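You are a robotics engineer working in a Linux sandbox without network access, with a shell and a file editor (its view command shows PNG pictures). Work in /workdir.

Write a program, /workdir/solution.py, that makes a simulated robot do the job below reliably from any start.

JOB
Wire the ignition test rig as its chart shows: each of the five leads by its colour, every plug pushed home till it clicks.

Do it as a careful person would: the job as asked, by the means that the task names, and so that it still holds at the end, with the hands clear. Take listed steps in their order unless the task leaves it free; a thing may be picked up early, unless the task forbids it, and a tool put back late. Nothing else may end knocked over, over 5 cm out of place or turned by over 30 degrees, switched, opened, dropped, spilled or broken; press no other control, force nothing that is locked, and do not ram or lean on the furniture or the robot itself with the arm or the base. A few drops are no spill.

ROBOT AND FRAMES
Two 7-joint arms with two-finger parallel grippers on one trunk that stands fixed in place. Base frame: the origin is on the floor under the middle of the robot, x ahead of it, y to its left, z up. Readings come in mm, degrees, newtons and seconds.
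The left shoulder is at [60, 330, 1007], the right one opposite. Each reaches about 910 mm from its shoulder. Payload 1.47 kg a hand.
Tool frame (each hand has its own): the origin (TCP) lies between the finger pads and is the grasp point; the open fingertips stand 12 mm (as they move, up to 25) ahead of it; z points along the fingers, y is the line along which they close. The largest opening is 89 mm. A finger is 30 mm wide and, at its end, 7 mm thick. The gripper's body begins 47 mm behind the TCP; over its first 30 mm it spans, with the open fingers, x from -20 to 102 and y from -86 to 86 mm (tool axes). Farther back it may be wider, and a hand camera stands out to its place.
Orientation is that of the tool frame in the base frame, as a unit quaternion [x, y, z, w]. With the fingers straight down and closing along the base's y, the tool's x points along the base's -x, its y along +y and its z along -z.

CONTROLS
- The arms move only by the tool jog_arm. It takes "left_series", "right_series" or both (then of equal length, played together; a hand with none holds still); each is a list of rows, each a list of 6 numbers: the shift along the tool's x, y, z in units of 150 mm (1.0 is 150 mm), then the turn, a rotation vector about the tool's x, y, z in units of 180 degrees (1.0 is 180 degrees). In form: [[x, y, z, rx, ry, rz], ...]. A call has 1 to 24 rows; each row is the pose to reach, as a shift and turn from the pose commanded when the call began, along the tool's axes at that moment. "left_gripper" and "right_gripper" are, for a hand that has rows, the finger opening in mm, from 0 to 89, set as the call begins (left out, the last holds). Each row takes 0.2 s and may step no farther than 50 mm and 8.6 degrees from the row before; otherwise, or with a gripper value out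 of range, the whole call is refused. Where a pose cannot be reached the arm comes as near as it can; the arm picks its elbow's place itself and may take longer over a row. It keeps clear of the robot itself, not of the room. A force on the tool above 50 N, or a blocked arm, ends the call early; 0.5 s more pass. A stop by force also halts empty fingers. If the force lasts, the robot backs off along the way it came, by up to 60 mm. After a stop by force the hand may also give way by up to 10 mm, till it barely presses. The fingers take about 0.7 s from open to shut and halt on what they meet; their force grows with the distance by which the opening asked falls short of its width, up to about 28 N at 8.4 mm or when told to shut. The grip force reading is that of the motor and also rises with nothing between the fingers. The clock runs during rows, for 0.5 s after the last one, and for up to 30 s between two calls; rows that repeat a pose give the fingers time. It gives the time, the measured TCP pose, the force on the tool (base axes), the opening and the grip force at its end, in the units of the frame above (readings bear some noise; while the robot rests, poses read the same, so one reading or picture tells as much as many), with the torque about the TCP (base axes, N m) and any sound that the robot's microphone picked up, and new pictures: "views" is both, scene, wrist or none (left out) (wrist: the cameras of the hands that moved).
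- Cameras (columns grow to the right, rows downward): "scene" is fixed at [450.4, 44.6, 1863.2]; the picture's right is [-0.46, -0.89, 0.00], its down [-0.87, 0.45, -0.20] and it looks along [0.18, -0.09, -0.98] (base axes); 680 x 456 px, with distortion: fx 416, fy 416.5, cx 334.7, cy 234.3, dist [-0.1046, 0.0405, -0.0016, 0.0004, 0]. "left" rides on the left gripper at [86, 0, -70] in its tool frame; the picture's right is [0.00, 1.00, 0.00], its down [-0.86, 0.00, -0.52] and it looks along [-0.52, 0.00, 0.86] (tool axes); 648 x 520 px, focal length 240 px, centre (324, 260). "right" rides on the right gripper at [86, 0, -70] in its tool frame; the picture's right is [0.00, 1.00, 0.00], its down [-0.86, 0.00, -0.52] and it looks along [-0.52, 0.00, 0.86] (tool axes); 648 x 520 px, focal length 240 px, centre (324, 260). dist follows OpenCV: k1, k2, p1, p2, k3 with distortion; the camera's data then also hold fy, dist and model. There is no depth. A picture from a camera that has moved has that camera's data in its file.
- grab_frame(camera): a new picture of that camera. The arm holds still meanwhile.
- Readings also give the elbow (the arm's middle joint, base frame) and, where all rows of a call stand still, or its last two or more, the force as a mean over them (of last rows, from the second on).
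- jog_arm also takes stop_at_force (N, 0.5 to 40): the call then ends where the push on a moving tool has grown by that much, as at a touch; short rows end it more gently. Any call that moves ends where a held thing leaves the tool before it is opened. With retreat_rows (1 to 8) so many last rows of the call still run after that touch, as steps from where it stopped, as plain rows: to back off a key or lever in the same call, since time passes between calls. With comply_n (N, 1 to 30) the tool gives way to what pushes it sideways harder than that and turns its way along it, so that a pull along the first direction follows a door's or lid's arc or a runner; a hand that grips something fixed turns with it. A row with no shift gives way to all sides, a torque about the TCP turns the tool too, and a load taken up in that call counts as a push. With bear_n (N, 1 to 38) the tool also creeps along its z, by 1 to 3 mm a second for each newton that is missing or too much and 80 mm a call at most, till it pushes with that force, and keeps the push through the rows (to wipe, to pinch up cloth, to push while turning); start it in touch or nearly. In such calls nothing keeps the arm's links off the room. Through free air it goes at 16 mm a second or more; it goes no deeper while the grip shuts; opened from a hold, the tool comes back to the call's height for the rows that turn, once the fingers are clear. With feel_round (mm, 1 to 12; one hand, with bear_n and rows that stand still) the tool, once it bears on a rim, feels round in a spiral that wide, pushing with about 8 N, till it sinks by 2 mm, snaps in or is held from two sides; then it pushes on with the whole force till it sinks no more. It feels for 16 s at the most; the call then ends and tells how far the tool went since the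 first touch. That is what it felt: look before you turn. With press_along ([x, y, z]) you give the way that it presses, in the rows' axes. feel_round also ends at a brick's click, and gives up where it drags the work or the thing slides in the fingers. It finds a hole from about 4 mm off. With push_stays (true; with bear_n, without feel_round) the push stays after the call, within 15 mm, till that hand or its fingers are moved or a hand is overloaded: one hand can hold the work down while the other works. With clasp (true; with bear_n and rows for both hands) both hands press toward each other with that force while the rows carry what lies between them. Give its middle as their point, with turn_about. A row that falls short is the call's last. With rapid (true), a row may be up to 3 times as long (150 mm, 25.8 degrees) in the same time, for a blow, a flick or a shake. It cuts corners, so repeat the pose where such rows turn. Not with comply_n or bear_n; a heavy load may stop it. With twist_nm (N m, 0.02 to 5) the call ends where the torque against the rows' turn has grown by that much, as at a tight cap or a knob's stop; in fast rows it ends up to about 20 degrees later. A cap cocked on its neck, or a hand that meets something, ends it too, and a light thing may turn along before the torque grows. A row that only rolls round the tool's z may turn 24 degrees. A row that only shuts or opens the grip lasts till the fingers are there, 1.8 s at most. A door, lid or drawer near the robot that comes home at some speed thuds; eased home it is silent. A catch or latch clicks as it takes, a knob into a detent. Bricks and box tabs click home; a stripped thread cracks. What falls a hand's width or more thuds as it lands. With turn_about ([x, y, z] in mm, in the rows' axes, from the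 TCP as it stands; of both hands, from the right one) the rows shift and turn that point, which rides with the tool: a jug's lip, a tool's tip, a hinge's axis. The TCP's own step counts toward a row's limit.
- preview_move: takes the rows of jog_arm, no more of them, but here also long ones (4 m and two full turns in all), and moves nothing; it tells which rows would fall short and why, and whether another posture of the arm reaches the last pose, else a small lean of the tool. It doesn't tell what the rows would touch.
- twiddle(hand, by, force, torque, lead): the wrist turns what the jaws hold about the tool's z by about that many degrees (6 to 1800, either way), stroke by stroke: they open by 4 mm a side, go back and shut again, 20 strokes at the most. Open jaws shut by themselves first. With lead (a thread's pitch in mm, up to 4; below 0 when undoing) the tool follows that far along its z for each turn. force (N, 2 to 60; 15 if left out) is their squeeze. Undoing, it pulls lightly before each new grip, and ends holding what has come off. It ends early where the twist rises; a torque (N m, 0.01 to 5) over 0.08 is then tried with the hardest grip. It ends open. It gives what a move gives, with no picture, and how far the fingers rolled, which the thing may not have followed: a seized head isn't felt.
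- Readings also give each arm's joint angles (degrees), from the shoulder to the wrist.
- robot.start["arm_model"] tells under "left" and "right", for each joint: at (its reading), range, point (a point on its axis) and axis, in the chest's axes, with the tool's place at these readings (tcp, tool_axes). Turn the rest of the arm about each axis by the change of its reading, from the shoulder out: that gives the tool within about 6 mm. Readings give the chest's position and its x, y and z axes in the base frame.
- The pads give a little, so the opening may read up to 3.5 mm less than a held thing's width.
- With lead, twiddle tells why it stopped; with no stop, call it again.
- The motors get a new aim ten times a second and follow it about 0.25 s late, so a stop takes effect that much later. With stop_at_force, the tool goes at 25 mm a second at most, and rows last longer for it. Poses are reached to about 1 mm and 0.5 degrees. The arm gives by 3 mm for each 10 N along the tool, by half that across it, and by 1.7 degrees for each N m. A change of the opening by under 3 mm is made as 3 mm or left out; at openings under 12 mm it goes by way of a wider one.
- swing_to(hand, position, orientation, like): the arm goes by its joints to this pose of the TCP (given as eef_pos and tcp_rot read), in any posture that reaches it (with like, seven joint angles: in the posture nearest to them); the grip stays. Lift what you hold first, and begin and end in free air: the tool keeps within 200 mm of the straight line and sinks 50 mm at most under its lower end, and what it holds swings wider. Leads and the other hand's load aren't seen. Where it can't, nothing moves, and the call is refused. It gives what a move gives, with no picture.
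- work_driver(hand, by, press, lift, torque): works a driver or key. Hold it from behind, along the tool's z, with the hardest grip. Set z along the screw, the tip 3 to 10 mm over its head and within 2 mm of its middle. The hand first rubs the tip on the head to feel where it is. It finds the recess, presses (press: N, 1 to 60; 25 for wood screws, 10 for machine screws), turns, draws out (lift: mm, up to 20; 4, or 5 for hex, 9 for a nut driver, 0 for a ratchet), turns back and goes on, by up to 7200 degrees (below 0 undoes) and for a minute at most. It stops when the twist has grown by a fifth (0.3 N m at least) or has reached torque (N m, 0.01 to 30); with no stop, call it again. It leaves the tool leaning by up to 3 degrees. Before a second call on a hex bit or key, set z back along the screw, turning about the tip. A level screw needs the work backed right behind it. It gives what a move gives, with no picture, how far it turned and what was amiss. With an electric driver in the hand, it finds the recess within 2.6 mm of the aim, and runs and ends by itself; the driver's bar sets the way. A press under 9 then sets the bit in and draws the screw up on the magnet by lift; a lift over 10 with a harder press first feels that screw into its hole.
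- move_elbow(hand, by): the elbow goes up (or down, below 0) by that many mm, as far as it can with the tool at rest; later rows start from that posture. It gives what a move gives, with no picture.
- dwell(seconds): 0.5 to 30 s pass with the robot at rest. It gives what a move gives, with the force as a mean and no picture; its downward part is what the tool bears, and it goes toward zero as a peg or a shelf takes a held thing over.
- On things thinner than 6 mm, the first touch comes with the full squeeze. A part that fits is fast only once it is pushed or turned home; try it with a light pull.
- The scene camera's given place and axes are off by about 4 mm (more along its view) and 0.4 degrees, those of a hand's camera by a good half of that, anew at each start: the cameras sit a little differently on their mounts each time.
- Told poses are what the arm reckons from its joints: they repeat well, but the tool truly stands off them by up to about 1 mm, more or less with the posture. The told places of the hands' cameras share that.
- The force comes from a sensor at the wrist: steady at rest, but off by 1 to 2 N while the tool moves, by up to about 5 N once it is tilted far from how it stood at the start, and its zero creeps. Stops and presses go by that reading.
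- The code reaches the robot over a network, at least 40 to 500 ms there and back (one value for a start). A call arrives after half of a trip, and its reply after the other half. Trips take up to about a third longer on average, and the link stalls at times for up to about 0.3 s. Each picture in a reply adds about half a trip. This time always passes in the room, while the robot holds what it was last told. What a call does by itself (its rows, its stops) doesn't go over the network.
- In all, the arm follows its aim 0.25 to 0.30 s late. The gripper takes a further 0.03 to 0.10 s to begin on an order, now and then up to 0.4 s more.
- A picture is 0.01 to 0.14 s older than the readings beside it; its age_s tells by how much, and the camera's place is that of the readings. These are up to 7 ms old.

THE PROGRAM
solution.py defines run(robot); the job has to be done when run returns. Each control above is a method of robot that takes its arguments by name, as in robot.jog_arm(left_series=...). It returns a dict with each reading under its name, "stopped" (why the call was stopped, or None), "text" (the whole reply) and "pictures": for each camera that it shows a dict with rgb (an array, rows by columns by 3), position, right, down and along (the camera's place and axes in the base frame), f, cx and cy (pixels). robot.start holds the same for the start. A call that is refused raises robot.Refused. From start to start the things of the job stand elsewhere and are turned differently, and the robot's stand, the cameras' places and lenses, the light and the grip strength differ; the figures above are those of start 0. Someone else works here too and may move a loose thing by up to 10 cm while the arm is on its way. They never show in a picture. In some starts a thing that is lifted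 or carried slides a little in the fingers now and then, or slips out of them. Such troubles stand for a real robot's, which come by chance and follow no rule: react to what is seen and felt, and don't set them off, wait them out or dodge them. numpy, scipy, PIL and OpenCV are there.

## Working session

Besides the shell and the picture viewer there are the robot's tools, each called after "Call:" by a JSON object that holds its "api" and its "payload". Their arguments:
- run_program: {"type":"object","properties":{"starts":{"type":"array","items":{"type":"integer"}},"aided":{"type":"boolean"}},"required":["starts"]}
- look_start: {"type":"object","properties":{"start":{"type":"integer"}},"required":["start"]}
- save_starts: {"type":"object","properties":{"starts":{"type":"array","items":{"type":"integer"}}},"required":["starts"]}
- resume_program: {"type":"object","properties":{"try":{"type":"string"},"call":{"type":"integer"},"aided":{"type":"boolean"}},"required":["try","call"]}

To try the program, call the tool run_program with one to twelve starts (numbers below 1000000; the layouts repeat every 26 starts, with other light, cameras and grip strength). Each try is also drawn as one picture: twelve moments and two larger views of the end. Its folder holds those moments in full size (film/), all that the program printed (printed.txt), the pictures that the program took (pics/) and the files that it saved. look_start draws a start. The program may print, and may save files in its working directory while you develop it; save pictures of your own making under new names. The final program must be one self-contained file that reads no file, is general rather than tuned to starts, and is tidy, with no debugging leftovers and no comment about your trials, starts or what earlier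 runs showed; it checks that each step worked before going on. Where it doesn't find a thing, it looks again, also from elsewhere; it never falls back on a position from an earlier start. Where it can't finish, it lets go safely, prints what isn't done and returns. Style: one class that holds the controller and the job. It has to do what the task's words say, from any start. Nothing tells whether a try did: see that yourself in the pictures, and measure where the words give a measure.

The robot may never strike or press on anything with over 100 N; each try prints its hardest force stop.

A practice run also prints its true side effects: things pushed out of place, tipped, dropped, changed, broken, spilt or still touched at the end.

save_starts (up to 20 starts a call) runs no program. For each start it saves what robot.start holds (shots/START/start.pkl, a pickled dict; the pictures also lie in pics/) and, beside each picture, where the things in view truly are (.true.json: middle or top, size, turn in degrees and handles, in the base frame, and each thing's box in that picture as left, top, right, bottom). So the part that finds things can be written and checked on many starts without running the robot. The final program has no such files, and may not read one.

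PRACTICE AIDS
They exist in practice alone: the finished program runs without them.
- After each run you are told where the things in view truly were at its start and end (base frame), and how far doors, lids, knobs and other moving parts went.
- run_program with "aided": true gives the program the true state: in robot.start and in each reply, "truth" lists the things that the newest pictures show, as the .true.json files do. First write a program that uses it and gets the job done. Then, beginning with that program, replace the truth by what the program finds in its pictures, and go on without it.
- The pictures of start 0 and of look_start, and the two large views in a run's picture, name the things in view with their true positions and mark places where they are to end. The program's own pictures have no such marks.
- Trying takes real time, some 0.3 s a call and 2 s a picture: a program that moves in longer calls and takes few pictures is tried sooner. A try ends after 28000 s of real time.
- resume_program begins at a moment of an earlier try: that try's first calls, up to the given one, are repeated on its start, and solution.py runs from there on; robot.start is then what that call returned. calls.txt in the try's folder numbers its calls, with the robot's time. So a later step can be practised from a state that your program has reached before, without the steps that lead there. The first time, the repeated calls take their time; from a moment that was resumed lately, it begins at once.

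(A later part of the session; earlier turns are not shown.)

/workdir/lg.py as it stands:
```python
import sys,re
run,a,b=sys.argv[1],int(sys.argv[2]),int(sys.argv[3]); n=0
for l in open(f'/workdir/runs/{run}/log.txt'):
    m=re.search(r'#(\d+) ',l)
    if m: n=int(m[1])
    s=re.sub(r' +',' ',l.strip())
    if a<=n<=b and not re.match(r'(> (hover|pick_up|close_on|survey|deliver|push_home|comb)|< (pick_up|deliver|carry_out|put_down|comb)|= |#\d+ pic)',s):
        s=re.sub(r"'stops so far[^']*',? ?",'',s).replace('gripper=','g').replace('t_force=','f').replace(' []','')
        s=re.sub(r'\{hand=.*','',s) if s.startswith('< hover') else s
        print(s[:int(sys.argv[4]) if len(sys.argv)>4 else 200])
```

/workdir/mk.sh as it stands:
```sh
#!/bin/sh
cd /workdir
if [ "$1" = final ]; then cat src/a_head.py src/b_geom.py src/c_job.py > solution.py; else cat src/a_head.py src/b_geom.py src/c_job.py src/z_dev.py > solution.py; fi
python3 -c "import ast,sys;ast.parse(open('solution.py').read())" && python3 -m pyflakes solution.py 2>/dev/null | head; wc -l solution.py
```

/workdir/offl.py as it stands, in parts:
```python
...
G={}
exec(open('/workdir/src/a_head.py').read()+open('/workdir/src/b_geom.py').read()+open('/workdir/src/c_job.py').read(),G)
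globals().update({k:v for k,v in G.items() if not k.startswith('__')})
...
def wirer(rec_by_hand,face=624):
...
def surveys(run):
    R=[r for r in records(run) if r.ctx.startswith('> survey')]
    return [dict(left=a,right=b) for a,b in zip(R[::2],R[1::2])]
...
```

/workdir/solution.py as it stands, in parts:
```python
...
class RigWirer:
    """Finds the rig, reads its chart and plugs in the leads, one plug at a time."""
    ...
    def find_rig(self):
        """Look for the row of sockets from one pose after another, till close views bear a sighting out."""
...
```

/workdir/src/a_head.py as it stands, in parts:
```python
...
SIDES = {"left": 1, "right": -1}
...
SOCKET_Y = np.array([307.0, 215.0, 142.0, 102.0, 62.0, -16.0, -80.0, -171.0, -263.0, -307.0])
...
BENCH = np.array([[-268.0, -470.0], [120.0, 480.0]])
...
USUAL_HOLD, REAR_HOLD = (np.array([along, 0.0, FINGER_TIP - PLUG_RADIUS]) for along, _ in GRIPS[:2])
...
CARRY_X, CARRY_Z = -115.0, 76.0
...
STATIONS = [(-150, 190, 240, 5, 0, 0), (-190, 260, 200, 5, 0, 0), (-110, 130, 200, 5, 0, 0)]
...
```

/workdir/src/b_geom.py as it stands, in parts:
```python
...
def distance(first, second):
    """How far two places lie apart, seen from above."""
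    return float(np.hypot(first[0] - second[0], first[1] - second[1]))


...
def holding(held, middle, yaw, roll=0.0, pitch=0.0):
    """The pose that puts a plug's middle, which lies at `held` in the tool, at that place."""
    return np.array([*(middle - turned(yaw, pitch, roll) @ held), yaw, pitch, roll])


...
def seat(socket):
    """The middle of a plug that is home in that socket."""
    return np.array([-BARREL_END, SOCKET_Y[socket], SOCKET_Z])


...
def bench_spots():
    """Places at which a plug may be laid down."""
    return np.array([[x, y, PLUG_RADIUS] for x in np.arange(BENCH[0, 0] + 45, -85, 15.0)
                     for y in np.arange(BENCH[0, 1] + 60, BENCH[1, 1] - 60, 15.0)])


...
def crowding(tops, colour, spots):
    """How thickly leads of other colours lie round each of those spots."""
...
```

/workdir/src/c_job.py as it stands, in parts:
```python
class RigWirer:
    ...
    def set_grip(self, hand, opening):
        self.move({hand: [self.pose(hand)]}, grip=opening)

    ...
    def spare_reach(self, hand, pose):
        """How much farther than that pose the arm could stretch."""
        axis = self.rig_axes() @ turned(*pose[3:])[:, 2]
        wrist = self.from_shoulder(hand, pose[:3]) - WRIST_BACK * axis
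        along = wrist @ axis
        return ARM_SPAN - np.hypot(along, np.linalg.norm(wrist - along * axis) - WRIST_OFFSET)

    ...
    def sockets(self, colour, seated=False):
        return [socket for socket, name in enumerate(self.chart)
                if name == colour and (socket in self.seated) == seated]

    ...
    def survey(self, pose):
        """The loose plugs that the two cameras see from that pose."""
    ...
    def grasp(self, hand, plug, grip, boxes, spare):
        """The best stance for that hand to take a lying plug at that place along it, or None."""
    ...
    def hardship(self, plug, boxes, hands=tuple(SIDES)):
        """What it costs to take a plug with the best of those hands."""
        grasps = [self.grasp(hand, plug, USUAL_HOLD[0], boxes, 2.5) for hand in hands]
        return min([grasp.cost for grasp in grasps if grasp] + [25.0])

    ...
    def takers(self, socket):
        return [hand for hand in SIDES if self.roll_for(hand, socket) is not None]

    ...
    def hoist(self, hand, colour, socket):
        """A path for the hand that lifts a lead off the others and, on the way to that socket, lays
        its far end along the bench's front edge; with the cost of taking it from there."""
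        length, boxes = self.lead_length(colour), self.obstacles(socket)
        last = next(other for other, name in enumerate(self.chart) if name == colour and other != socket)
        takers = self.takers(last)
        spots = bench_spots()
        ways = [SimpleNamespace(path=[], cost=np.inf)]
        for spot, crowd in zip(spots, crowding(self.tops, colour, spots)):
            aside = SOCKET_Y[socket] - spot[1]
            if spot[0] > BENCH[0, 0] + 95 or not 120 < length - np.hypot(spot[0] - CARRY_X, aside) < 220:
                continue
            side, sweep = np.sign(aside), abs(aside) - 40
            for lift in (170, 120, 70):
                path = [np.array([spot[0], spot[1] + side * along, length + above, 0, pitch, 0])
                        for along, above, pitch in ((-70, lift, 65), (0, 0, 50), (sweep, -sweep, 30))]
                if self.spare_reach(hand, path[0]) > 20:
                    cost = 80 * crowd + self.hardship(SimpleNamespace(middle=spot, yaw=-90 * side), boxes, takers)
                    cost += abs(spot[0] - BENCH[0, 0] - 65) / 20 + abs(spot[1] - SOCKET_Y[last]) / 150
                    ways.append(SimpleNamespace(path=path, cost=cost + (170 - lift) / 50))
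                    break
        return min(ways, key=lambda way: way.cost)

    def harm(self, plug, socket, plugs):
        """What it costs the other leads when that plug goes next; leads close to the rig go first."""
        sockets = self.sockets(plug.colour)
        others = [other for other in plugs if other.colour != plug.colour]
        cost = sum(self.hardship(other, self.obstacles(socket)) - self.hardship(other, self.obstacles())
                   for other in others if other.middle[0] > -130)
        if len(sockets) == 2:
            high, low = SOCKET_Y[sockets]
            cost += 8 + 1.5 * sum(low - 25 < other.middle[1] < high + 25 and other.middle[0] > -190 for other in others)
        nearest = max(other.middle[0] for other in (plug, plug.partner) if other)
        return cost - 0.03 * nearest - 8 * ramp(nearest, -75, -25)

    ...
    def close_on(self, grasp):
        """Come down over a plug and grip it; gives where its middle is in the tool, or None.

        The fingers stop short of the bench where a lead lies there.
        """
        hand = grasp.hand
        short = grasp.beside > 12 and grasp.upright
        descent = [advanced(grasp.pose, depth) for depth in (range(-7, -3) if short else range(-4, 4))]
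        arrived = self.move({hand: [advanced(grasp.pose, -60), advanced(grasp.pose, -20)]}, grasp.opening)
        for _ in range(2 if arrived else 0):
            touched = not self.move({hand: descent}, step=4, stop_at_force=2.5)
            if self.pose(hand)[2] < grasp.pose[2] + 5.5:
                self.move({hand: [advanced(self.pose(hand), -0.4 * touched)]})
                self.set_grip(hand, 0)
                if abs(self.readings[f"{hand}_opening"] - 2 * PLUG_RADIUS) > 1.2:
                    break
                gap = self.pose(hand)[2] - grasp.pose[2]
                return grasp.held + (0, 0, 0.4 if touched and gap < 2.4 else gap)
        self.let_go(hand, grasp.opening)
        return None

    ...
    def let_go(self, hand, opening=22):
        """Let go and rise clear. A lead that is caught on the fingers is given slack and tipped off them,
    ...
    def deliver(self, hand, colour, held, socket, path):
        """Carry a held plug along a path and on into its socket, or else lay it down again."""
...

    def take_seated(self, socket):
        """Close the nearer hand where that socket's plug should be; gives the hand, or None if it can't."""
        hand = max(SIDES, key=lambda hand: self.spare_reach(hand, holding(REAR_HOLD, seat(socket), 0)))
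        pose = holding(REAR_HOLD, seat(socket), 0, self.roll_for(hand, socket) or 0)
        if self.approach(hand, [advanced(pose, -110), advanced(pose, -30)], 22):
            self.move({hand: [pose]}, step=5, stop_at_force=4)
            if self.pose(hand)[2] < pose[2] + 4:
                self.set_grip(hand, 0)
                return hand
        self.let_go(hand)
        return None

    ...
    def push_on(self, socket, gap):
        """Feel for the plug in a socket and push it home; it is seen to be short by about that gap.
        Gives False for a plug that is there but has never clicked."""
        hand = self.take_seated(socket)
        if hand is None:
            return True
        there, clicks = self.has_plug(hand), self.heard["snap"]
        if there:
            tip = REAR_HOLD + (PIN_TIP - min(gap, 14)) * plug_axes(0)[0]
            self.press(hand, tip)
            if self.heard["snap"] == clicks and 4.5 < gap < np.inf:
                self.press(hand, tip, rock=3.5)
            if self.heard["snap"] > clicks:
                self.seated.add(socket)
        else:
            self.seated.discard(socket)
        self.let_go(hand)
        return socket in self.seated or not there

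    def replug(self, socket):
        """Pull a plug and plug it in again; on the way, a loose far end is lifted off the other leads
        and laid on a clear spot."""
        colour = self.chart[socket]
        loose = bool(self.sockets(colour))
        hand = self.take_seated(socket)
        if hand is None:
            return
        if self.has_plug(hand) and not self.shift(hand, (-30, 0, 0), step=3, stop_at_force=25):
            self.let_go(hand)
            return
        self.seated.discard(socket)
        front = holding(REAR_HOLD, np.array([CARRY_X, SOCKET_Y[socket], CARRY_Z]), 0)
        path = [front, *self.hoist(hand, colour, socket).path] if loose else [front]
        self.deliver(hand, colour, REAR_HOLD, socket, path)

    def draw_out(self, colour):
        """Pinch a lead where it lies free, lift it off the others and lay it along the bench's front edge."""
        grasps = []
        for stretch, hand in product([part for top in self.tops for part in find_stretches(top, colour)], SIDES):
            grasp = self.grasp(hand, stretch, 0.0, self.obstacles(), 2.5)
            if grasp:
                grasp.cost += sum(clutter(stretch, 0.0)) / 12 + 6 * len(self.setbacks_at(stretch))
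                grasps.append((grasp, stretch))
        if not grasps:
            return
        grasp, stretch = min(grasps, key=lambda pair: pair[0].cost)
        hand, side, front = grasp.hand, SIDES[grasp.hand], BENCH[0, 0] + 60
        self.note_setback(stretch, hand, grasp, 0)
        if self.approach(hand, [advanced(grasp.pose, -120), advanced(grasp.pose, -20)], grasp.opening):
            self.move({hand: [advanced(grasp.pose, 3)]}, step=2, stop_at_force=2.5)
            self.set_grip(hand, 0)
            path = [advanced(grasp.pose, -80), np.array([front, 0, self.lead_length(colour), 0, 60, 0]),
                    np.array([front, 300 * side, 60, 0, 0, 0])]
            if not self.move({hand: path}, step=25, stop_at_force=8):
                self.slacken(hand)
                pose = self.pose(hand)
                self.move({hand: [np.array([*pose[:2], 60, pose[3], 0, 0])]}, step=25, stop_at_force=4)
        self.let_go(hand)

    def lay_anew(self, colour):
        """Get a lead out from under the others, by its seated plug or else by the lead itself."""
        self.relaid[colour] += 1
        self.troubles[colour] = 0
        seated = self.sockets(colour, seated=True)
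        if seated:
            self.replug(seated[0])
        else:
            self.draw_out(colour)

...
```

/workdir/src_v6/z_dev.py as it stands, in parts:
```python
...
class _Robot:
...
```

View /workdir/v/a.png

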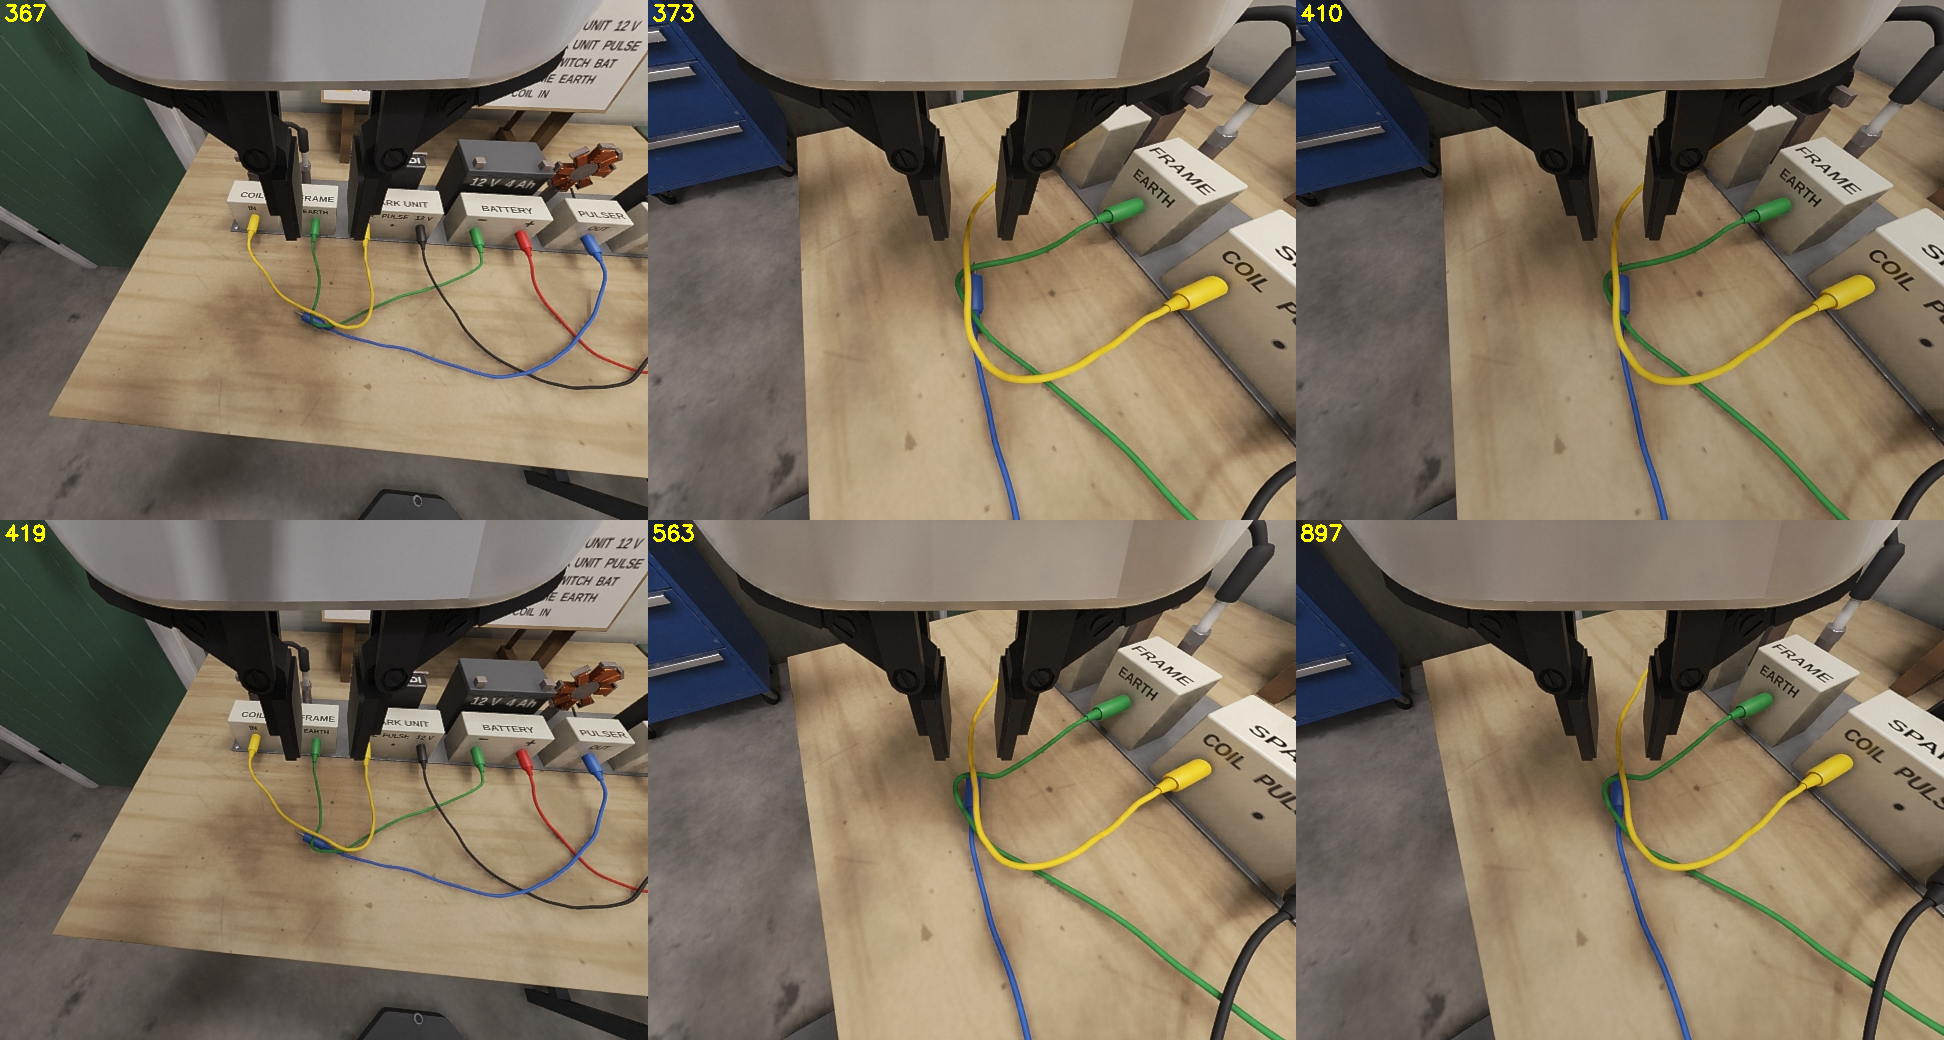

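```bash
cd /workdir; cat > t11.py <<'EOF'
from offl import *
S=surveys('030_start159'); w=wirer(S[-1]); w.survey(STATIONS[0]); w.seated=set(); w.rig_yaw=0.0
for fx in (627,677,727):
  for fy in (-87,-37,13,63,113):
    w.origin={h:np.array([fx,fy,740.0]) for h in SIDES}; out=[]
    for s,c in enumerate(w.chart):
        near=max(SIDES,key=lambda h:w.spare_reach(h,holding(REAR_HOLD,seat(s),0)))
        ok={h:w.hoist(h,c,s).cost<np.inf for h in w.takers(s)}
        if not ok.get(near): out.append(f"{s}{c[:2]}:{near[0]}no,{'other' if any(ok.values()) else 'NONE'}")
    print(fx,fy,*out)
EOF
python3 t11.py
```

```text
627 -87
627 -37
627 13
627 63
627 113 7bl:rno,other 8bl:rno,other
677 -87
677 -37
677 13
677 63 8bl:rno,NONE
677 113 7bl:rno,other 8bl:rno,other
727 -87
727 -37
727 13
727 63 7bl:rno,NONE 8bl:rno,NONE
727 113 7bl:rno,other 8bl:rno,NONE
```

```bash
cd /workdir; cp -r src src_v7; python3 - <<'EOF'
def sub(f,a,b):
    s=open(f).read(); assert s.count(a)==1,(a,s.count(a)); open(f,'w').write(s.replace(a,b))
f='src/c_job.py'
s=open(f).read()
a=s.index("        takers = self.takers(last)\n        spots = bench_spots()\n"); b=s.index("    def harm(self")
s=s[:a]+'''        spots, takers = bench_spots(), self.takers(last)
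        x, y, _ = spots.T
        aside = SOCKET_Y[socket] - y
        slack = length - np.hypot(x - CARRY_X, aside)
        costs = 80 * crowding(self.tops, colour, spots) + np.maximum(slack - 220, 0) / 2
        costs += np.abs(x - BENCH[0, 0] - 65) / 20 + np.abs(y - SOCKET_Y[last]) / 150
        costs[(x > BENCH[0, 0] + 95) | (slack < 120) | (np.abs(aside) < 100)] = np.inf
        best = SimpleNamespace(hand=hand, path=[], cost=np.inf)
        for k, lift in product(np.argsort(costs), (170, 120, 70)):
            cost, side, sweep = costs[k] + (170 - lift) / 50, np.sign(aside[k]), abs(aside[k]) - 40
            path = [np.array([x[k], y[k] + side * along, length + above, 0, pitch, 0])
                    for along, above, pitch in ((-70, lift, 65), (0, 0, 50), (sweep, -sweep, 30))]
            if cost < best.cost and self.spare_reach(hand, path[0]) > 20:
                cost += self.hardship(SimpleNamespace(middle=spots[k], yaw=-90 * side), boxes, takers)
                if cost < best.cost:
                    best = SimpleNamespace(hand=hand, path=path, cost=cost)
        return best

'''+s[b:]
open(f,'w').write(s)
sub(f,'''    def take_seated(self, socket):
        """Close the nearer hand where that socket's plug should be; gives the hand, or None if it can't."""
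        hand = max(SIDES, key=lambda hand: self.spare_reach(hand, holding(REAR_HOLD, seat(socket), 0)))
''','''    def nearer_hand(self, socket):
        return max(SIDES, key=lambda hand: self.spare_reach(hand, holding(REAR_HOLD, seat(socket), 0)))

    def take_seated(self, hand, socket):
        """Close the hand where that socket's plug should be, and tell whether it got there."""
''')
sub(f,'''                self.set_grip(hand, 0)
                return hand
        self.let_go(hand)
        return None
''','''                self.set_grip(hand, 0)
                return True
        self.let_go(hand)
        return False
''')
sub(f,'''        hand = self.take_seated(socket)
        if hand is None:
            return True
''','''        hand = self.nearer_hand(socket)
        if not self.take_seated(hand, socket):
            return True
''')
sub(f,'''        colour = self.chart[socket]
        loose = bool(self.sockets(colour))
        hand = self.take_seated(socket)
        if hand is None:
            return
''','''        colour, hand, path = self.chart[socket], self.nearer_hand(socket), []
        if self.sockets(colour):
            hoist = min((self.hoist(taker, colour, socket) for taker in self.takers(socket) or [hand]),
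                        key=lambda hoist: hoist.cost + 10 * (hoist.hand != hand))
            hand, path = hoist.hand, hoist.path
        if not self.take_seated(hand, socket):
            return
''')
sub(f,'''        path = [front, *self.hoist(hand, colour, socket).path] if loose else [front]
        self.deliver(hand, colour, REAR_HOLD, socket, path)
''','''        self.deliver(hand, colour, REAR_HOLD, socket, [front, *path])
''')
EOF
./mk.sh final; python3 lint.py; cat > t11.py <<'EOF'
from offl import *
import time
S=surveys('030_start159'); w=wirer(S[1]); w.survey(STATIONS[0]); w.seated=set(); w.rig_yaw=0.0
O={}; exec(open('src_v7/a_head.py').read()+open('src_v7/b_geom.py').read()+open('src_v7/c_job.py').read(),O)
same=diff=0; t0=t1=0
for fx in (627,677,727):
  for fy in (-87,-37,13,63,113):
    w.origin={h:np.array([fx,fy,740.0]) for h in SIDES}; out=[]
    for s,c in enumerate(w.chart):
        near=w.nearer_hand(s); t=time.time()
        hs=[w.hoist(h,c,s) for h in w.takers(s)]; t1+=time.time()-t; t=time.time()
        b=min(hs,key=lambda h:h.cost+10*(h.hand!=near))
        old=[O['RigWirer'].hoist(w,h,c,s) for h in w.takers(s)]; t0+=time.time()-t
        for n,o in zip(hs,old):
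            if o.path: eq=np.allclose(n.path,o.path); same+=eq; diff+=not eq
        if b.cost>18 or b.hand!=near: out.append(f"{s}:{near[0]}>{b.hand[0]} c{b.cost:.0f} {b.path[1][:2].round() if b.path else None}")
    print(fx,fy,*out)
print(same,diff,t0,t1)
EOF
python3 t11.py; cat mkres.py
```

```text
1283 solution.py
unused top: []
unused methods: []
stored never read: []
long lines: []
words: []
627 -87
627 -37 4:l>r c1 [-208. -260.]
627 13 4:l>r c1 [-208. -260.]
627 63
627 113 7:r>l c2 [-208.  115.] 8:r>l c2 [-223.   55.]
677 -87 3:l>r c3 [-193. -260.]
677 -37 3:l>r c3 [-193. -260.] 4:l>r c1 [-208. -260.]
677 13 4:l>r c1 [-208. -260.] 5:r>l c2 [-208.  205.]
677 63 4:l>r c1 [-208. -260.]
677 113 7:r>l c2 [-208.  115.] 8:r>l c2 [-223.   55.]
727 -87 3:l>r c3 [-193. -260.]
727 -37 3:l>r c3 [-193. -260.] 4:l>r c1 [-208. -260.]
727 13 4:l>r c1 [-208. -260.] 5:r>l c2 [-208.  205.]
727 63 4:l>l c31 [-223.  385.]
727 113 4:l>l c26 [-223. -200.] 7:r>l c2 [-208.  115.] 8:r>r c42 [-223.  -35.]
200 15 10.683434009552002 9.63651156425476
"""mkres.py run call [codefile]: dev build that restores the controller's state at that call."""
import sys,re,os,numpy as np
run,call=sys.argv[1],int(sys.argv[2]); code=open(sys.argv[3]).read() if len(sys.argv)>3 else 'w.wire()\nw.move({hand: [w.parked(hand)] for hand in SIDES})'
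txt=open(f'/workdir/runs/{run}/log.txt').read(); cal=txt.split('< calibrate')[1].split('\n>')[0]
f=np.array(re.search(r'array\(\[(.*?)\]',cal,re.S)[1].replace('\n','').split(','),float)
org={h:[float(v) for v in re.search(h+r"': array\(\[(.*?)\]",cal)[1].split(',')] for h in('left','right')}
seated=[]; yaw={'l':0,'r':0}; sock=None
for l in txt.split('\n'):
    m=re.search(r'#(\d+) ',l)
    if m and int(m[1])>call: break
    for h,p in re.findall(r' ([lr]) \[(.*?)\] F',l): yaw[h]=float(p.split()[3])
    if '= seated' in l: seated=eval(re.search(r'\[.*?\]',l)[0])
    if '> carry_out' in l: sock=int(re.search(r'socket=(\d+)',l)[1])
    if '< push_home True' in l: seated=seated+[sock]
os.system('/workdir/mk.sh >/dev/null')
open('/workdir/solution.py','a').write(f'''
def run(robot):
    global _LOG
    _LOG = open('log.txt', 'w'); r = _Robot(robot); w = RigWirer(r); r.w = w
    w.origin = {{h: np.array(v) for h, v in {org}.items()}}; w.rig_yaw = {float(cal.split()[-1])}
    w.mount = dict(left=np.array({f[7:13].tolist()}), right=np.array({f[16:22].tolist()}))
    w.wrist_yaw = dict(left={yaw['l']}, right={yaw['r']}); w.seated = set({seated})
    w.chart = tuple("yellow green yellow blue black green red blue black red".split())
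    try:
'''+''.join('        '+l+'\n' for l in code.split('\n'))+'''    except Exception: _log(traceback.format_exc()); print(traceback.format_exc()[-600:])
    print('seated', len(w.seated))
''')
print(seated,yaw)
```

```bash
cd /workdir; ./mk.sh; cat >> solution.py <<'EOF'
def run(robot):
    global _LOG
    _LOG = open('log.txt', 'w'); r = _Robot(robot); w = RigWirer(r); r.w = w
    print(w.find_rig())
EOF
sed -n 374,380p runs/031_start171/calls.txt
```

```text
1344 solution.py
374 1180.5 s jog_arm
375 1180.9 s grab_frame
376 1181.5 s grab_frame
377 1183.4 s jog_arm
378 1183.8 s grab_frame
379 1184.4 s grab_frame
380 1187.4 s jog_arm
```

Call:
{"api": "resume_program", "payload": {"try": "031_start171", "call": 2}}

```text
start 171: the program ran to its end; ended at 50 s after 27 calls; force stops 0; side effects: none; picture: runs/032_start171/film.png
truly, at the start (base frame, mm): black lead middle [476.0, 148.0, 742.0]; black plug middle [472.0, 422.0, 746.0], turned 1.0 degrees; black plug middle [479.0, -127.0, 746.0], turned -179.0 degrees; blue lead middle [559.0, 13.0, 743.0]; blue plug middle [568.0, 256.0, 746.0], turned 11.0 degrees; blue plug middle [538.0, -233.0, 746.0], turned 177.0 degrees; red lead middle [560.0, 238.0, 742.0]; red plug middle [565.0, 463.0, 746.0], turned -2.0 degrees; red plug middle [557.0, 13.0, 746.0], turned 172.0 degrees; green lead middle [606.0, -42.0, 746.0]; green plug middle [651.0, 173.0, 747.0], turned 148.0 degrees; green plug middle [627.0, -266.0, 746.0], turned -170.0 degrees; yellow lead middle [630.0, 255.0, 743.0]; yellow plug middle [648.0, 449.0, 746.0], turned -6.0 degrees; yellow plug middle [610.0, 61.0, 746.0], turned 172.0 degrees
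truly, at the end (base frame, mm): black lead middle [476.0, 148.0, 742.0]; black plug middle [472.0, 422.0, 746.0], turned 1.0 degrees; black plug middle [479.0, -127.0, 746.0], turned -179.0 degrees; blue lead middle [559.0, 13.0, 743.0]; blue plug middle [568.0, 256.0, 746.0], turned 11.0 degrees; blue plug middle [538.0, -233.0, 746.0], turned 177.0 degrees; red lead middle [560.0, 238.0, 742.0]; red plug middle [565.0, 463.0, 746.0], turned -2.0 degrees; red plug middle [557.0, 13.0, 746.0], turned 172.0 degrees; green lead middle [606.0, -42.0, 746.0]; green plug middle [651.0, 173.0, 747.0], turned 148.0 degrees; green plug middle [627.0, -266.0, 746.0], turned -170.0 degrees; yellow lead middle [630.0, 255.0, 743.0]; yellow plug middle [648.0, 449.0, 746.0], turned -6.0 degrees; yellow plug middle [610.0, 61.0, 746.0], turned 172.0 degrees
True
```

```bash
cd /workdir; printf 'w.seated = set(range(10)) - {3}\nw.wrist_yaw = dict(left=5.0, right=-5.0)\nw.wire()\nw.move({hand: [w.parked(hand)] for hand in SIDES})' > /tmp/code.py; python3 mkres.py 032_start171 27 /tmp/code.py
```

```text
Traceback (most recent call last):
  File "/workdir/mkres.py", line 20, in <module>
    w.origin = {{h: np.array(v) for h, v in {org}.items()}}; w.rig_yaw = {float(cal.split()[-1])}
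                                                                          ~~~~~^^^^^^^^^^^^^^^^^
ValueError: could not convert string to float: 'True'
```

Call:
{"api": "resume_program", "payload": {"try": "031_start171", "call": 376}}

```text
start 171: the program ran to its end; ended at 1387 s after 111 calls; force stops 0; side effects: none; picture: runs/033_start171/film.png
truly, at the start (base frame, mm): black lead middle [476.0, 148.0, 742.0]; black plug middle [472.0, 422.0, 746.0], turned 1.0 degrees; black plug middle [479.0, -127.0, 746.0], turned -179.0 degrees; blue lead middle [559.0, 13.0, 743.0]; blue plug middle [568.0, 256.0, 746.0], turned 11.0 degrees; blue plug middle [538.0, -233.0, 746.0], turned 177.0 degrees; red lead middle [560.0, 238.0, 742.0]; red plug middle [565.0, 463.0, 746.0], turned -2.0 degrees; red plug middle [557.0, 13.0, 746.0], turned 172.0 degrees; green lead middle [606.0, -42.0, 746.0]; green plug middle [651.0, 173.0, 747.0], turned 148.0 degrees; green plug middle [627.0, -266.0, 746.0], turned -170.0 degrees; yellow lead middle [630.0, 255.0, 743.0]; yellow plug middle [648.0, 449.0, 746.0], turned -6.0 degrees; yellow plug middle [610.0, 61.0, 746.0], turned 172.0 degrees
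truly, at the end (base frame, mm): black lead middle [540.0, 12.0, 755.0]; black plug middle [662.0, 175.0, 777.0], turned 93.0 degrees; black plug middle [662.0, -150.0, 777.0], turned -132.0 degrees; blue lead middle [527.0, 89.0, 748.0]; blue plug middle [533.0, 320.0, 747.0], turned 158.0 degrees; blue plug middle [662.0, -58.0, 777.0], turned 94.0 degrees; red lead middle [556.0, -85.0, 755.0]; red plug middle [662.0, 33.0, 777.0], turned -106.0 degrees; red plug middle [662.0, -194.0, 777.0], turned 95.0 degrees; green lead middle [571.0, 241.0, 769.0]; green plug middle [662.0, 328.0, 777.0], turned 90.0 degrees; green plug middle [662.0, 97.0, 777.0], turned -90.0 degrees; yellow lead middle [566.0, 317.0, 784.0]; yellow plug middle [662.0, 420.0, 777.0], turned 91.0 degrees; yellow plug middle [661.0, 255.0, 777.0], turned -103.0 degrees; orange shop t-shirt middle [708.0, -516.0, 784.0], its own corners (two of the hem, then the upper outer ends) [[700.0, -423.0, 743.0], [726.0, -527.0, 742.0], [579.0, -436.0, 752.0], [767.0, -448.0, 741.0]], the middle of its top edge [676.0, -627.0, 745.0], 12% lying open
Not done: the rig's sockets were not found, so no lead is plugged in.
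seated 0
```

```bash
cd /workdir; sed -i "s/cal=txt.split('< calibrate')\[1\].split('\\\\n>')\[0\]/cal=txt.split('< calibrate')[1].split('\\\\n>')[0].split('\\\\n<')[0]/" mkres.py; grep -n "cal=" mkres.py; python3 mkres.py 032_start171 27 /tmp/code.py && tail -14 solution.py
```

```text
4:txt=open(f'/workdir/runs/{run}/log.txt').read(); cal=txt.split('< calibrate')[1].split('\n>')[0].split('\n<')[0]
[] {'l': 4.8, 'r': -5.1}
def run(robot):
    global _LOG
    _LOG = open('log.txt', 'w'); r = _Robot(robot); w = RigWirer(r); r.w = w
    w.origin = {h: np.array(v) for h, v in {'left': [674.9, 112.8, 740.5], 'right': [674.3, 113.1, 740.0]}.items()}; w.rig_yaw = 0.05407037873076692
    w.mount = dict(left=np.array([-0.1, 2.12, -0.97, 0.01, -0.21, -0.34]), right=np.array([2.45, 2.33, -2.53, -0.0, 0.22, 0.2]))
    w.wrist_yaw = dict(left=4.8, right=-5.1); w.seated = set([])
    w.chart = tuple("yellow green yellow blue black green red blue black red".split())
    try:
        w.seated = set(range(10)) - {3}
        w.wrist_yaw = dict(left=5.0, right=-5.0)
        w.wire()
        w.move({hand: [w.parked(hand)] for hand in SIDES})
    except Exception: _log(traceback.format_exc()); print(traceback.format_exc()[-600:])
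    print('seated', len(w.seated))
```

Call:
{"api": "resume_program", "payload": {"try": "031_start171", "call": 376}}

```text
start 171: the program ran to its end; ended at 1641 s after 167 calls; force stops 0; side effects: none; picture: runs/034_start171/film.png
truly, at the start (base frame, mm): black lead middle [476.0, 148.0, 742.0]; black plug middle [472.0, 422.0, 746.0], turned 1.0 degrees; black plug middle [479.0, -127.0, 746.0], turned -179.0 degrees; blue lead middle [559.0, 13.0, 743.0]; blue plug middle [568.0, 256.0, 746.0], turned 11.0 degrees; blue plug middle [538.0, -233.0, 746.0], turned 177.0 degrees; red lead middle [560.0, 238.0, 742.0]; red plug middle [565.0, 463.0, 746.0], turned -2.0 degrees; red plug middle [557.0, 13.0, 746.0], turned 172.0 degrees; green lead middle [606.0, -42.0, 746.0]; green plug middle [651.0, 173.0, 747.0], turned 148.0 degrees; green plug middle [627.0, -266.0, 746.0], turned -170.0 degrees; yellow lead middle [630.0, 255.0, 743.0]; yellow plug middle [648.0, 449.0, 746.0], turned -6.0 degrees; yellow plug middle [610.0, 61.0, 746.0], turned 172.0 degrees
truly, at the end (base frame, mm): black lead middle [540.0, 13.0, 754.0]; black plug middle [662.0, 175.0, 777.0], turned 117.0 degrees; black plug middle [662.0, -150.0, 776.0], turned -158.0 degrees; blue lead middle [551.0, 64.0, 755.0]; blue plug middle [662.0, 215.0, 777.0], turned 93.0 degrees; blue plug middle [662.0, -58.0, 777.0], turned 98.0 degrees; red lead middle [556.0, -85.0, 754.0]; red plug middle [662.0, 33.0, 777.0], turned -168.0 degrees; red plug middle [662.0, -194.0, 776.0], turned 110.0 degrees; green lead middle [572.0, 241.0, 768.0]; green plug middle [662.0, 328.0, 777.0], turned 90.0 degrees; green plug middle [662.0, 97.0, 776.0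], turned -91.0 degrees; yellow lead middle [567.0, 317.0, 784.0]; yellow plug middle [662.0, 420.0, 777.0], turned 91.0 degrees; yellow plug middle [662.0, 255.0, 777.0], turned -112.0 degrees; orange shop t-shirt middle [708.0, -516.0, 784.0], its own corners (two of the hem, then the upper outer ends) [[700.0, -423.0, 743.0], [726.0, -527.0, 742.0], [579.0, -436.0, 752.0], [767.0, -448.0, 741.0]], the middle of its top edge [676.0, -627.0, 745.0], 12% lying open
seated 10
```

```bash
cd /workdir; python3 lg.py 034_start171 1 75 170 | grep -v "^[<>] \(rise\|slacken\)" | grep -v " pic " | cut -c1-170 | head -80
```

```text
#1 t1183 l [-149.9 190. 239.7 5. -0.2 -0.1] F[0.3, -0.1, -0.1] o24.6 | r [-150.1 -190.4 239.3 -4.8 -0. 0. ] F[-0.6, 0.0, -0.4] o24.2 g24.0 g24.0
< survey
#4 t1186 l [-190.1 260.2 200.1 4.8 -0.1 -0.1] F[0.4, 0.1, -0.3] o24.6 | r [-190. -259.4 200.2 -4.8 0.1 0. ] F[-0.6, 0.0, -0.1] o24.2 g24.0 g24.0
< survey [blue(-142,206,69 q0.77 c[18, 44, 0])]
> carry_out [{plug=blue(-142,206,69 q0.77 c[18, 44, 0]) hand=left socket=3 path=[] cost=10.5 chore=0.0}]
#7 t1191 l [-137.2 218. 103.2 68.9 -0. -0.3] F[0.3, 0.2, -0.3] o24.2 | r [-275.3 -532.4 260.2 -10.2 -0.1 -0. ] F[-0.1, 0.1, -0.4] o24.2 g24.0 g24.0
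< hover [blue(-140,204,64 q0.59 c[0, 174, 111]) 
#9 t1194 l [-149.6 189.5 239.5 5.1 -0.1 0.3] F[0.3, 0.2, -0.2] o24.2 | r [-150.2 -190.2 240.5 -5. 0.1 0.2] F[-0.2, -0.2, -0.4] o24.2 g24.0 g24.0
< survey
#12 t1197 l [-190. 259.8 200.1 5.2 -0.1 -0.2] F[0.4, 0.0, -0.3] o24.2 | r [-190.2 -260.7 199.7 -5.1 -0.2 -0.2] F[-0.2, 0.0, -0.2] o24.2 g24.0 g24.0
< survey [blue(-142,205,69 q0.77 c[22, 49, 0])]
> replug [7]
> take_seated [left 7]
#15 t1202 l [ -29.7 -163. 84.3 -0.4 0.1 -9.9] F[0.4, -0.1, -0.3] o21.1 | r [-274.3 -532.3 260. -9.8 0.2 -0.2] F[-0.3, -0.3, -0.2] o21.1 g22.0 g22.0
#16 t1205 l [ -28.3 -167.6 55.8 0.2 0.1 -9.9] F[0.4, 0.1, -0.2] o21.1 f4
#17 t1207 l [ -28.3 -167.5 55.9 0.3 -0. -9.9] F[0.2, 0.2, -0.1] o12.9 g0.0
< take_seated True
#18 t1210 l [ -57.7 -167.4 55.8 0.2 0.1 -9.9] F[0.4, 0.2, -0.1] o12.9 f25 ['heard: pop']
#19 t1231 l [-177.7 44.7 453.9 0. 40.4 -0.1] F[0.9, 0.8, -0.6] o12.9 f6
#20 t1253 l [-207.7 50.6 446.2 0.2 46.3 0. ] F[0.9, 1.0, -0.5] o12.9 f6
#21 t1274 l [ -87.6 -167.8 71.8 -0.2 -0.1 -10.1] F[0.3, 0.0, -0.3] o12.9 f6
#22 t1277 l [ -52.3 -168.4 55. -0. -0.1 -10.1] F[0.3, 0.2, -0.4] o12.9 f6
~ held_tilt [-1.5 True]
~ held_middle [-0.0 None] [-11.2 -0. 18.7]
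#24 t1279 l [ -48.3 -167.4 55.4 -0.1 0.1 -9.8] F[0.2, 0.1, -0.5] o12.9 f6
#25 t1280 l [ -46.2 -168.5 55.4 -0. -0.2 -10.1] F[0.4, 0.1, -0.4] o12.9 f6
#26 t1283 l [ -38.3 -167.9 56. -0. -0.5 -9.9] F[-1.3, 0.4, 0.1] o12.9 f6
#27 t1285 l [ -48.4 -168. 56. -0.1 0.2 -9.9] F[0.4, 0.0, -0.3] o12.9
~ held_tilt [-1.5 True]
~ held_middle [-1.5 [ -38.3 -167.9 56. -0. -0.5 -9.9]] [-9.4 -0. 17.1]
#29 t1287 l [ -47.3 -168.3 53.6 0.1 1.3 -10. ] F[0.4, 0.2, -0.3] o12.9 f6
#30 t1288 l [ -44.7 -168.1 53.1 -0.1 1.6 -10.4] F[0.2, 0.1, -0.4] o12.9 f6
#31 t1290 l [ -41.6 -168.1 53.7 -0.1 1.7 -10.4] F[0.1, 0.2, -0.3] o12.9 f6
#32 t1293 l [ -34.1 -168.1 54.5 -0.1 -0. -9.3] F[0.2, -0.5, -0.4] o12.9 bear_n=10 l_round=5 s_along=[-0.9996424646533415, 1.2242089446294859e-16, 0.026738415468998963] ['
#33 t1296 l [ -32.8 -169. 53.4 0. -0.8 -8.9] F[0.4, -0.3, -0.6] o12.9 f22.329179606750063
#34 t1301 l [ -25.9 -168.6 53.7 -0.2 -0.6 -8.8] F[-0.5, 1.1, -1.2] o12.9 f22.218975032409336 ['heard: snap']
< push_home True
#35 t1303 l [ -25.9 -168.6 53.8 -0.2 -0.6 -8.8] F[0.5, -0.2, -0.3] o21.4 g22.0
#36 t1307 l [ -28. -159.2 114.5 -0.2 -0.6 -8.8] F[0.1, 0.1, -0.4] o21.4 f4
#37 t1309 l [ -28.2 -159.5 114.4 -0.3 -0.7 -8.8] F[0.1, 0.1, -0.4] o88.5 g89.0
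#38 t1318 l [-77.7 -19.6 219.9 -0. -0.7 -5.3] F[0.5, -0.3, -0.5] o88.5 f4
< replug None
> check_seats
> seat_gaps
#39 t1321 l [-50.6 240. 170.7 5.1 -0.1 0. ] F[0.3, -0.2, -0.4] o88.5 | r [ -50. -240.6 170. -5.1 -0. 0. ] F[-0.2, -0.4, 0.1] o88.9 g89.0 g89.0
#42 t1324 l [-50.1 109.9 169.5 5. 0.2 0.1] F[0.4, 0.2, -0.2] o88.5 | r [ -49.7 -110.1 169.9 -5.1 -0.1 -0.1] F[-0.3, -0.1, -0.3] o88.9 g89.0 g89.0
< seat_gaps [0.5 0.8 1.8 inf 1.5 0.8 1. 0.2 0.5 0.5]
> push_on [2 1.8]
> take_seated [left 2]
#45 t1329 l [-28.2 141.1 85.8 -0.2 0.2 0. ] F[0.6, 0.1, -0.3] o22.2 | r [-274.3 -533.4 258.8 -9.8 0.1 0.1] F[-0.5, -0.3, -0.4] o21.4 g22.0 g22.0
#46 t1331 l [-28.2 142.9 54.9 0.3 0.1 -0. ] F[0.4, -0.2, -0.3] o22.2 f4
#47 t1333 l [-28.4 142.1 55.1 0.2 -0.1 -0.2] F[0.7, -1.9, -0.4] o12.9 g0.0
< take_seated True
#48 t1336 l [-26.2 141.9 54.4 -0.1 -0.7 0. ] F[0.5, -1.6, -0.5] o12.9 f20.93602325594497
#49 t1337 l [-25.5 142.5 55.3 -0.1 -0. -0.1] F[0.4, 0.0, -0.2] o21.4 g22.0
#50 t1341 l [-29.1 142.6 115.3 -0.1 -0. 0. ] F[0.4, 0.0, -0.2] o21.4 f4
#51 t1343 l [-29.1 142.6 115.2 -0.1 -0. -0.1] F[0.4, 0.0, -0.3] o88.9 g89.0
#52 t1349 l [-76.6 161.6 219.4 -0.1 -0. 0. ] F[0.3, -0.1, -0.5] o88.9 f4
< push_on True
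> seat_gaps
#53 t1352 l [-49.9 239.6 170.7 5.1 -0.1 0.2] F[0.2, -0.2, -0.3] o88.9 | r [ -50.3 -240. 169.9 -5. -0.2 0.1] F[-0.1, -0.3, 0.0] o88.9 g89.0 g89.0
#56 t1355 l [-50.1 110.6 170.7 5.3 -0. -0.3] F[0.5, 0.0, -0.3] o88.9 | r [ -49.3 -110.5 169.6 -5.1 0. -0.2] F[0.2, -0.4, -0.1] o88.9 g89.0 g89.0
< seat_gaps [0. 0.5 0.5 inf 1. 0.5 1. 0.2 1. 0.5]
< check_seats None
#59 t1359 l [-149.4 189.7 240. 5. -0.1 0.1] F[0.4, -0.3, -0.5] o23.8 | r [-149.9 -190.4 239.7 -5.1 0.3 0. ] F[0.0, -0.3, 0.0] o24.6 g24.0 g24.0
< survey [blue(-204,96,49 q0.84 c[0, 0, 0])]
> carry_out [{plug=blue(-204,96,49 q0.84 c[0, 0, 0]) hand=left socket=3 path=[] cost=6.3 chore=0.0}]
#62 t1363 l [-208. 91.8 103.1 48.7 -0.2 -0.2] F[0.4, 0.1, -0.4] o23.8 | r [-274.7 -532.9 259.4 -9.7 -0.1 0.1] F[-0.2, -0.5, -0.1] o24.6 g24.0 g24.0
< hover [blue(-204,96,49 q0.87 c[0, 0, 0]) 
#64 t1366 l [-208.1 91.5 44.9 49.1 0.2 0.2] F[0.5, -0.1, -0.4] o23.8 g24.0
#65 t1369 l [-208.3 91.1 24.6 49.1 0.2 0.2] F[0.5, 0.2, 0.5] o23.8 f2.5
#66 t1370 l [-208.4 91.1 24.6 49.1 0.2 0.2] F[0.5, 0.2, 0.2] o23.8
#67 t1372 l [-208.4 91.1 24.6 49.1 0.2 0.2] F[0.5, 0.1, -0.3] o12.9 g0.0
< close_on [-6. 0. 19.1]
#68 t1384 l [-45.4 102.1 56.5 0.1 0.1 -0.5] F[0.3, -0.2, -0.4] o12.9 f6
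~ held_tilt [-0.7 True]
~ held_middle [-0.0 None] [-6.7 -0. 19.1]
#70 t1386 l [-44. 102.2 56.3 -0.4 0.1 0.2] F[0.4, -0.2, -0.6] o12.9 f6
#71 t1388 l [-41.7 102. 55.5 0.1 -0.3 -0.1] F[0.5, -0.2, -0.7] o12.9 f6
#72 t1390 l [-30.6 101.5 55.9 -0.2 -0.2 -0.2] F[2.9, -1.6, -1.6] o12.9 f6
```

```bash
cd /workdir; printf 'w.seated = set(range(10)) - {3}\nw.survey(STATIONS[0])\nw.draw_out("blue")\nw.survey(STATIONS[0])\nw.seat_gaps()' > /tmp/code.py; python3 mkres.py 032_start171 27 /tmp/code.py
```

```text
[] {'l': 4.8, 'r': -5.1}
```

Call:
{"api": "resume_program", "payload": {"try": "031_start171", "call": 376}}

```text
start 171: the program ran to its end; ended at 1226 s after 21 calls; force stops 0; side effects: none; picture: runs/035_start171/film.png
truly, at the start (base frame, mm): black lead middle [476.0, 148.0, 742.0]; black plug middle [472.0, 422.0, 746.0], turned 1.0 degrees; black plug middle [479.0, -127.0, 746.0], turned -179.0 degrees; blue lead middle [559.0, 13.0, 743.0]; blue plug middle [568.0, 256.0, 746.0], turned 11.0 degrees; blue plug middle [538.0, -233.0, 746.0], turned 177.0 degrees; red lead middle [560.0, 238.0, 742.0]; red plug middle [565.0, 463.0, 746.0], turned -2.0 degrees; red plug middle [557.0, 13.0, 746.0], turned 172.0 degrees; green lead middle [606.0, -42.0, 746.0]; green plug middle [651.0, 173.0, 747.0], turned 148.0 degrees; green plug middle [627.0, -266.0, 746.0], turned -170.0 degrees; yellow lead middle [630.0, 255.0, 743.0]; yellow plug middle [648.0, 449.0, 746.0], turned -6.0 degrees; yellow plug middle [610.0, 61.0, 746.0], turned 172.0 degrees
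truly, at the end (base frame, mm): black lead middle [540.0, 13.0, 755.0]; black plug middle [662.0, 175.0, 777.0], turned 93.0 degrees; black plug middle [662.0, -150.0, 777.0], turned -106.0 degrees; blue lead middle [527.0, 88.0, 748.0]; blue plug middle [533.0, 320.0, 747.0], turned 158.0 degrees; blue plug middle [661.0, -57.0, 777.0], turned 84.0 degrees; red lead middle [556.0, -85.0, 755.0]; red plug middle [662.0, 33.0, 777.0], turned -106.0 degrees; red plug middle [662.0, -194.0, 777.0], turned 95.0 degrees; green lead middle [571.0, 241.0, 769.0]; green plug middle [662.0, 328.0, 777.0], turned 90.0 degrees; green plug middle [662.0, 97.0, 777.0], turned -90.0 degrees; yellow lead middle [566.0, 317.0, 784.0]; yellow plug middle [662.0, 420.0, 777.0], turned 91.0 degrees; yellow plug middle [661.0, 255.0, 777.0], turned -103.0 degrees
seated 9
```

```bash
cd /workdir; python3 lg.py 035_start171 1 25 170 | grep -v "^[<>] \(rise\|slacken\)" | grep -v " pic " | cut -c1-200 | head -30
```

```text
#1 t1183 l [-149.9 190. 239.7 5. -0.2 -0.1] F[0.3, -0.1, -0.1] o24.6 | r [-150.1 -190.4 239.3 -4.8 -0. 0. ] F[-0.6, 0.0, -0.4] o24.2 g24.0 g24.0
< survey
> draw_out [blue]
#4 t1189 l [ -60. -170.1 45.4 0.1 0.1 0.1] F[0.5, -0.1, -0.2] o24.2 | r [-274.5 -532.5 259.9 -9.7 -0. 0. ] F[-0.5, -0.1, -0.5] o24.2 g24.0 g24.0
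#5 t1192 l [ -57.9 -169.7 24.9 -0.3 -0.1 -0.1] F[0.5, 0.2, 0.0] o24.6 f2.5
#6 t1194 l [ -58. -169.9 25. -0.4 0. -0.1] F[0.4, -0.4, -0.2] o2.0 g0.0
#7 t1196 l [ -57.9 -169.9 33.6 -0.3 -0.3 -0.1] F[-1.0, -0.5, -4.8] o2.0 f8
#8 t1197 l [ -58.4 -170.4 34.8 -0.4 -0.3 0.1] F[0.1, -0.3, -6.1] o2.0 f4
#9 t1200 l [ -58.3 -170.5 34.3 -0.4 -0.2 0.1] F[0.4, 0.0, -0.3] o21.8 g22.0
#10 t1205 l [ -57.7 -170.5 116.9 -0.4 -0.2 0.1] F[0.3, 0.4, -0.4] o21.8 f4
#11 t1207 l [ -58. -170. 116.9 -0.4 0.1 -0.2] F[0.4, 0.0, -0.3] o88.9 g89.0
#12 t1215 l [-95.1 -27.3 220.2 -0.3 -0.1 0.2] F[0.5, 0.0, -0.3] o88.9 f4
< draw_out None
#13 t1218 l [-150. 189.7 240.7 5.1 -0.3 0.1] F[0.5, 0.0, -0.2] o23.8 | r [-149.8 -190.5 240.1 -5.1 -0.2 0.1] F[-0.6, 0.0, 0.0] o24.2 g24.0 g24.0
< survey
> seat_gaps
#16 t1221 l [-50.5 240.3 169.5 5. 0.2 -0. ] F[0.5, 0.0, -0.5] o88.5 | r [ -49.5 -240.1 170.2 -5.1 0.1 -0.1] F[-0.1, 0.0, -0.2] o88.9 g89.0 g89.0
#19 t1224 l [-49.3 110.3 170.5 5. 0.2 -0. ] F[0.4, 0.2, -0.5] o88.5 | r [ -50. -109.9 170.4 -5.1 0.1 -0.2] F[-0.4, -0.1, -0.5] o88.9 g89.0 g89.0
< seat_gaps [0.5 1. 2. inf 2. 0.8 0.5 0.5 1. 0.5]
```

```bash
cd /workdir; python3 - <<'EOF'
def sub(f,a,b):
    s=open(f).read(); assert s.count(a)==1,(a,s.count(a)); open(f,'w').write(s.replace(a,b))
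f='src/c_job.py'
sub(f,'''        """Pinch a lead where it lies free, lift it off the others and lay it along the bench's front edge."""
        grasps = []
''','''        """Pinch a lead where it lies free, far from a seated end, lift it off the others and lay it
        along the bench's front edge."""
        grasps, seated = [], self.sockets(colour, seated=True)
''')
sub(f,'''                grasps.append((grasp, stretch))
''','''                grasp.cost -= sum(distance(stretch.middle, seat(socket)) for socket in seated) / 20
                grasps.append((grasp, stretch))
''')
sub(f,'''        """Get a lead out from under the others, by its seated plug or else by the lead itself."""
''','''        """Get a lead out from under the others: by its seated plug or, if it has none or that has
        failed twice, by the lead itself."""
''')
sub(f,'''        if seated:
            self.replug(seated[0])''','''        if seated and self.relaid[colour] % 3:
            self.replug(seated[0])''')
EOF
printf 'w.seated = set(range(10)) - {3}\nw.survey(STATIONS[0])\nw.draw_out("blue")\nw.wire()\nw.move({hand: [w.parked(hand)] for hand in SIDES})' > /tmp/code.py; python3 mkres.py 032_start171 27 /tmp/code.py
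```

```text
[] {'l': 4.8, 'r': -5.1}
```

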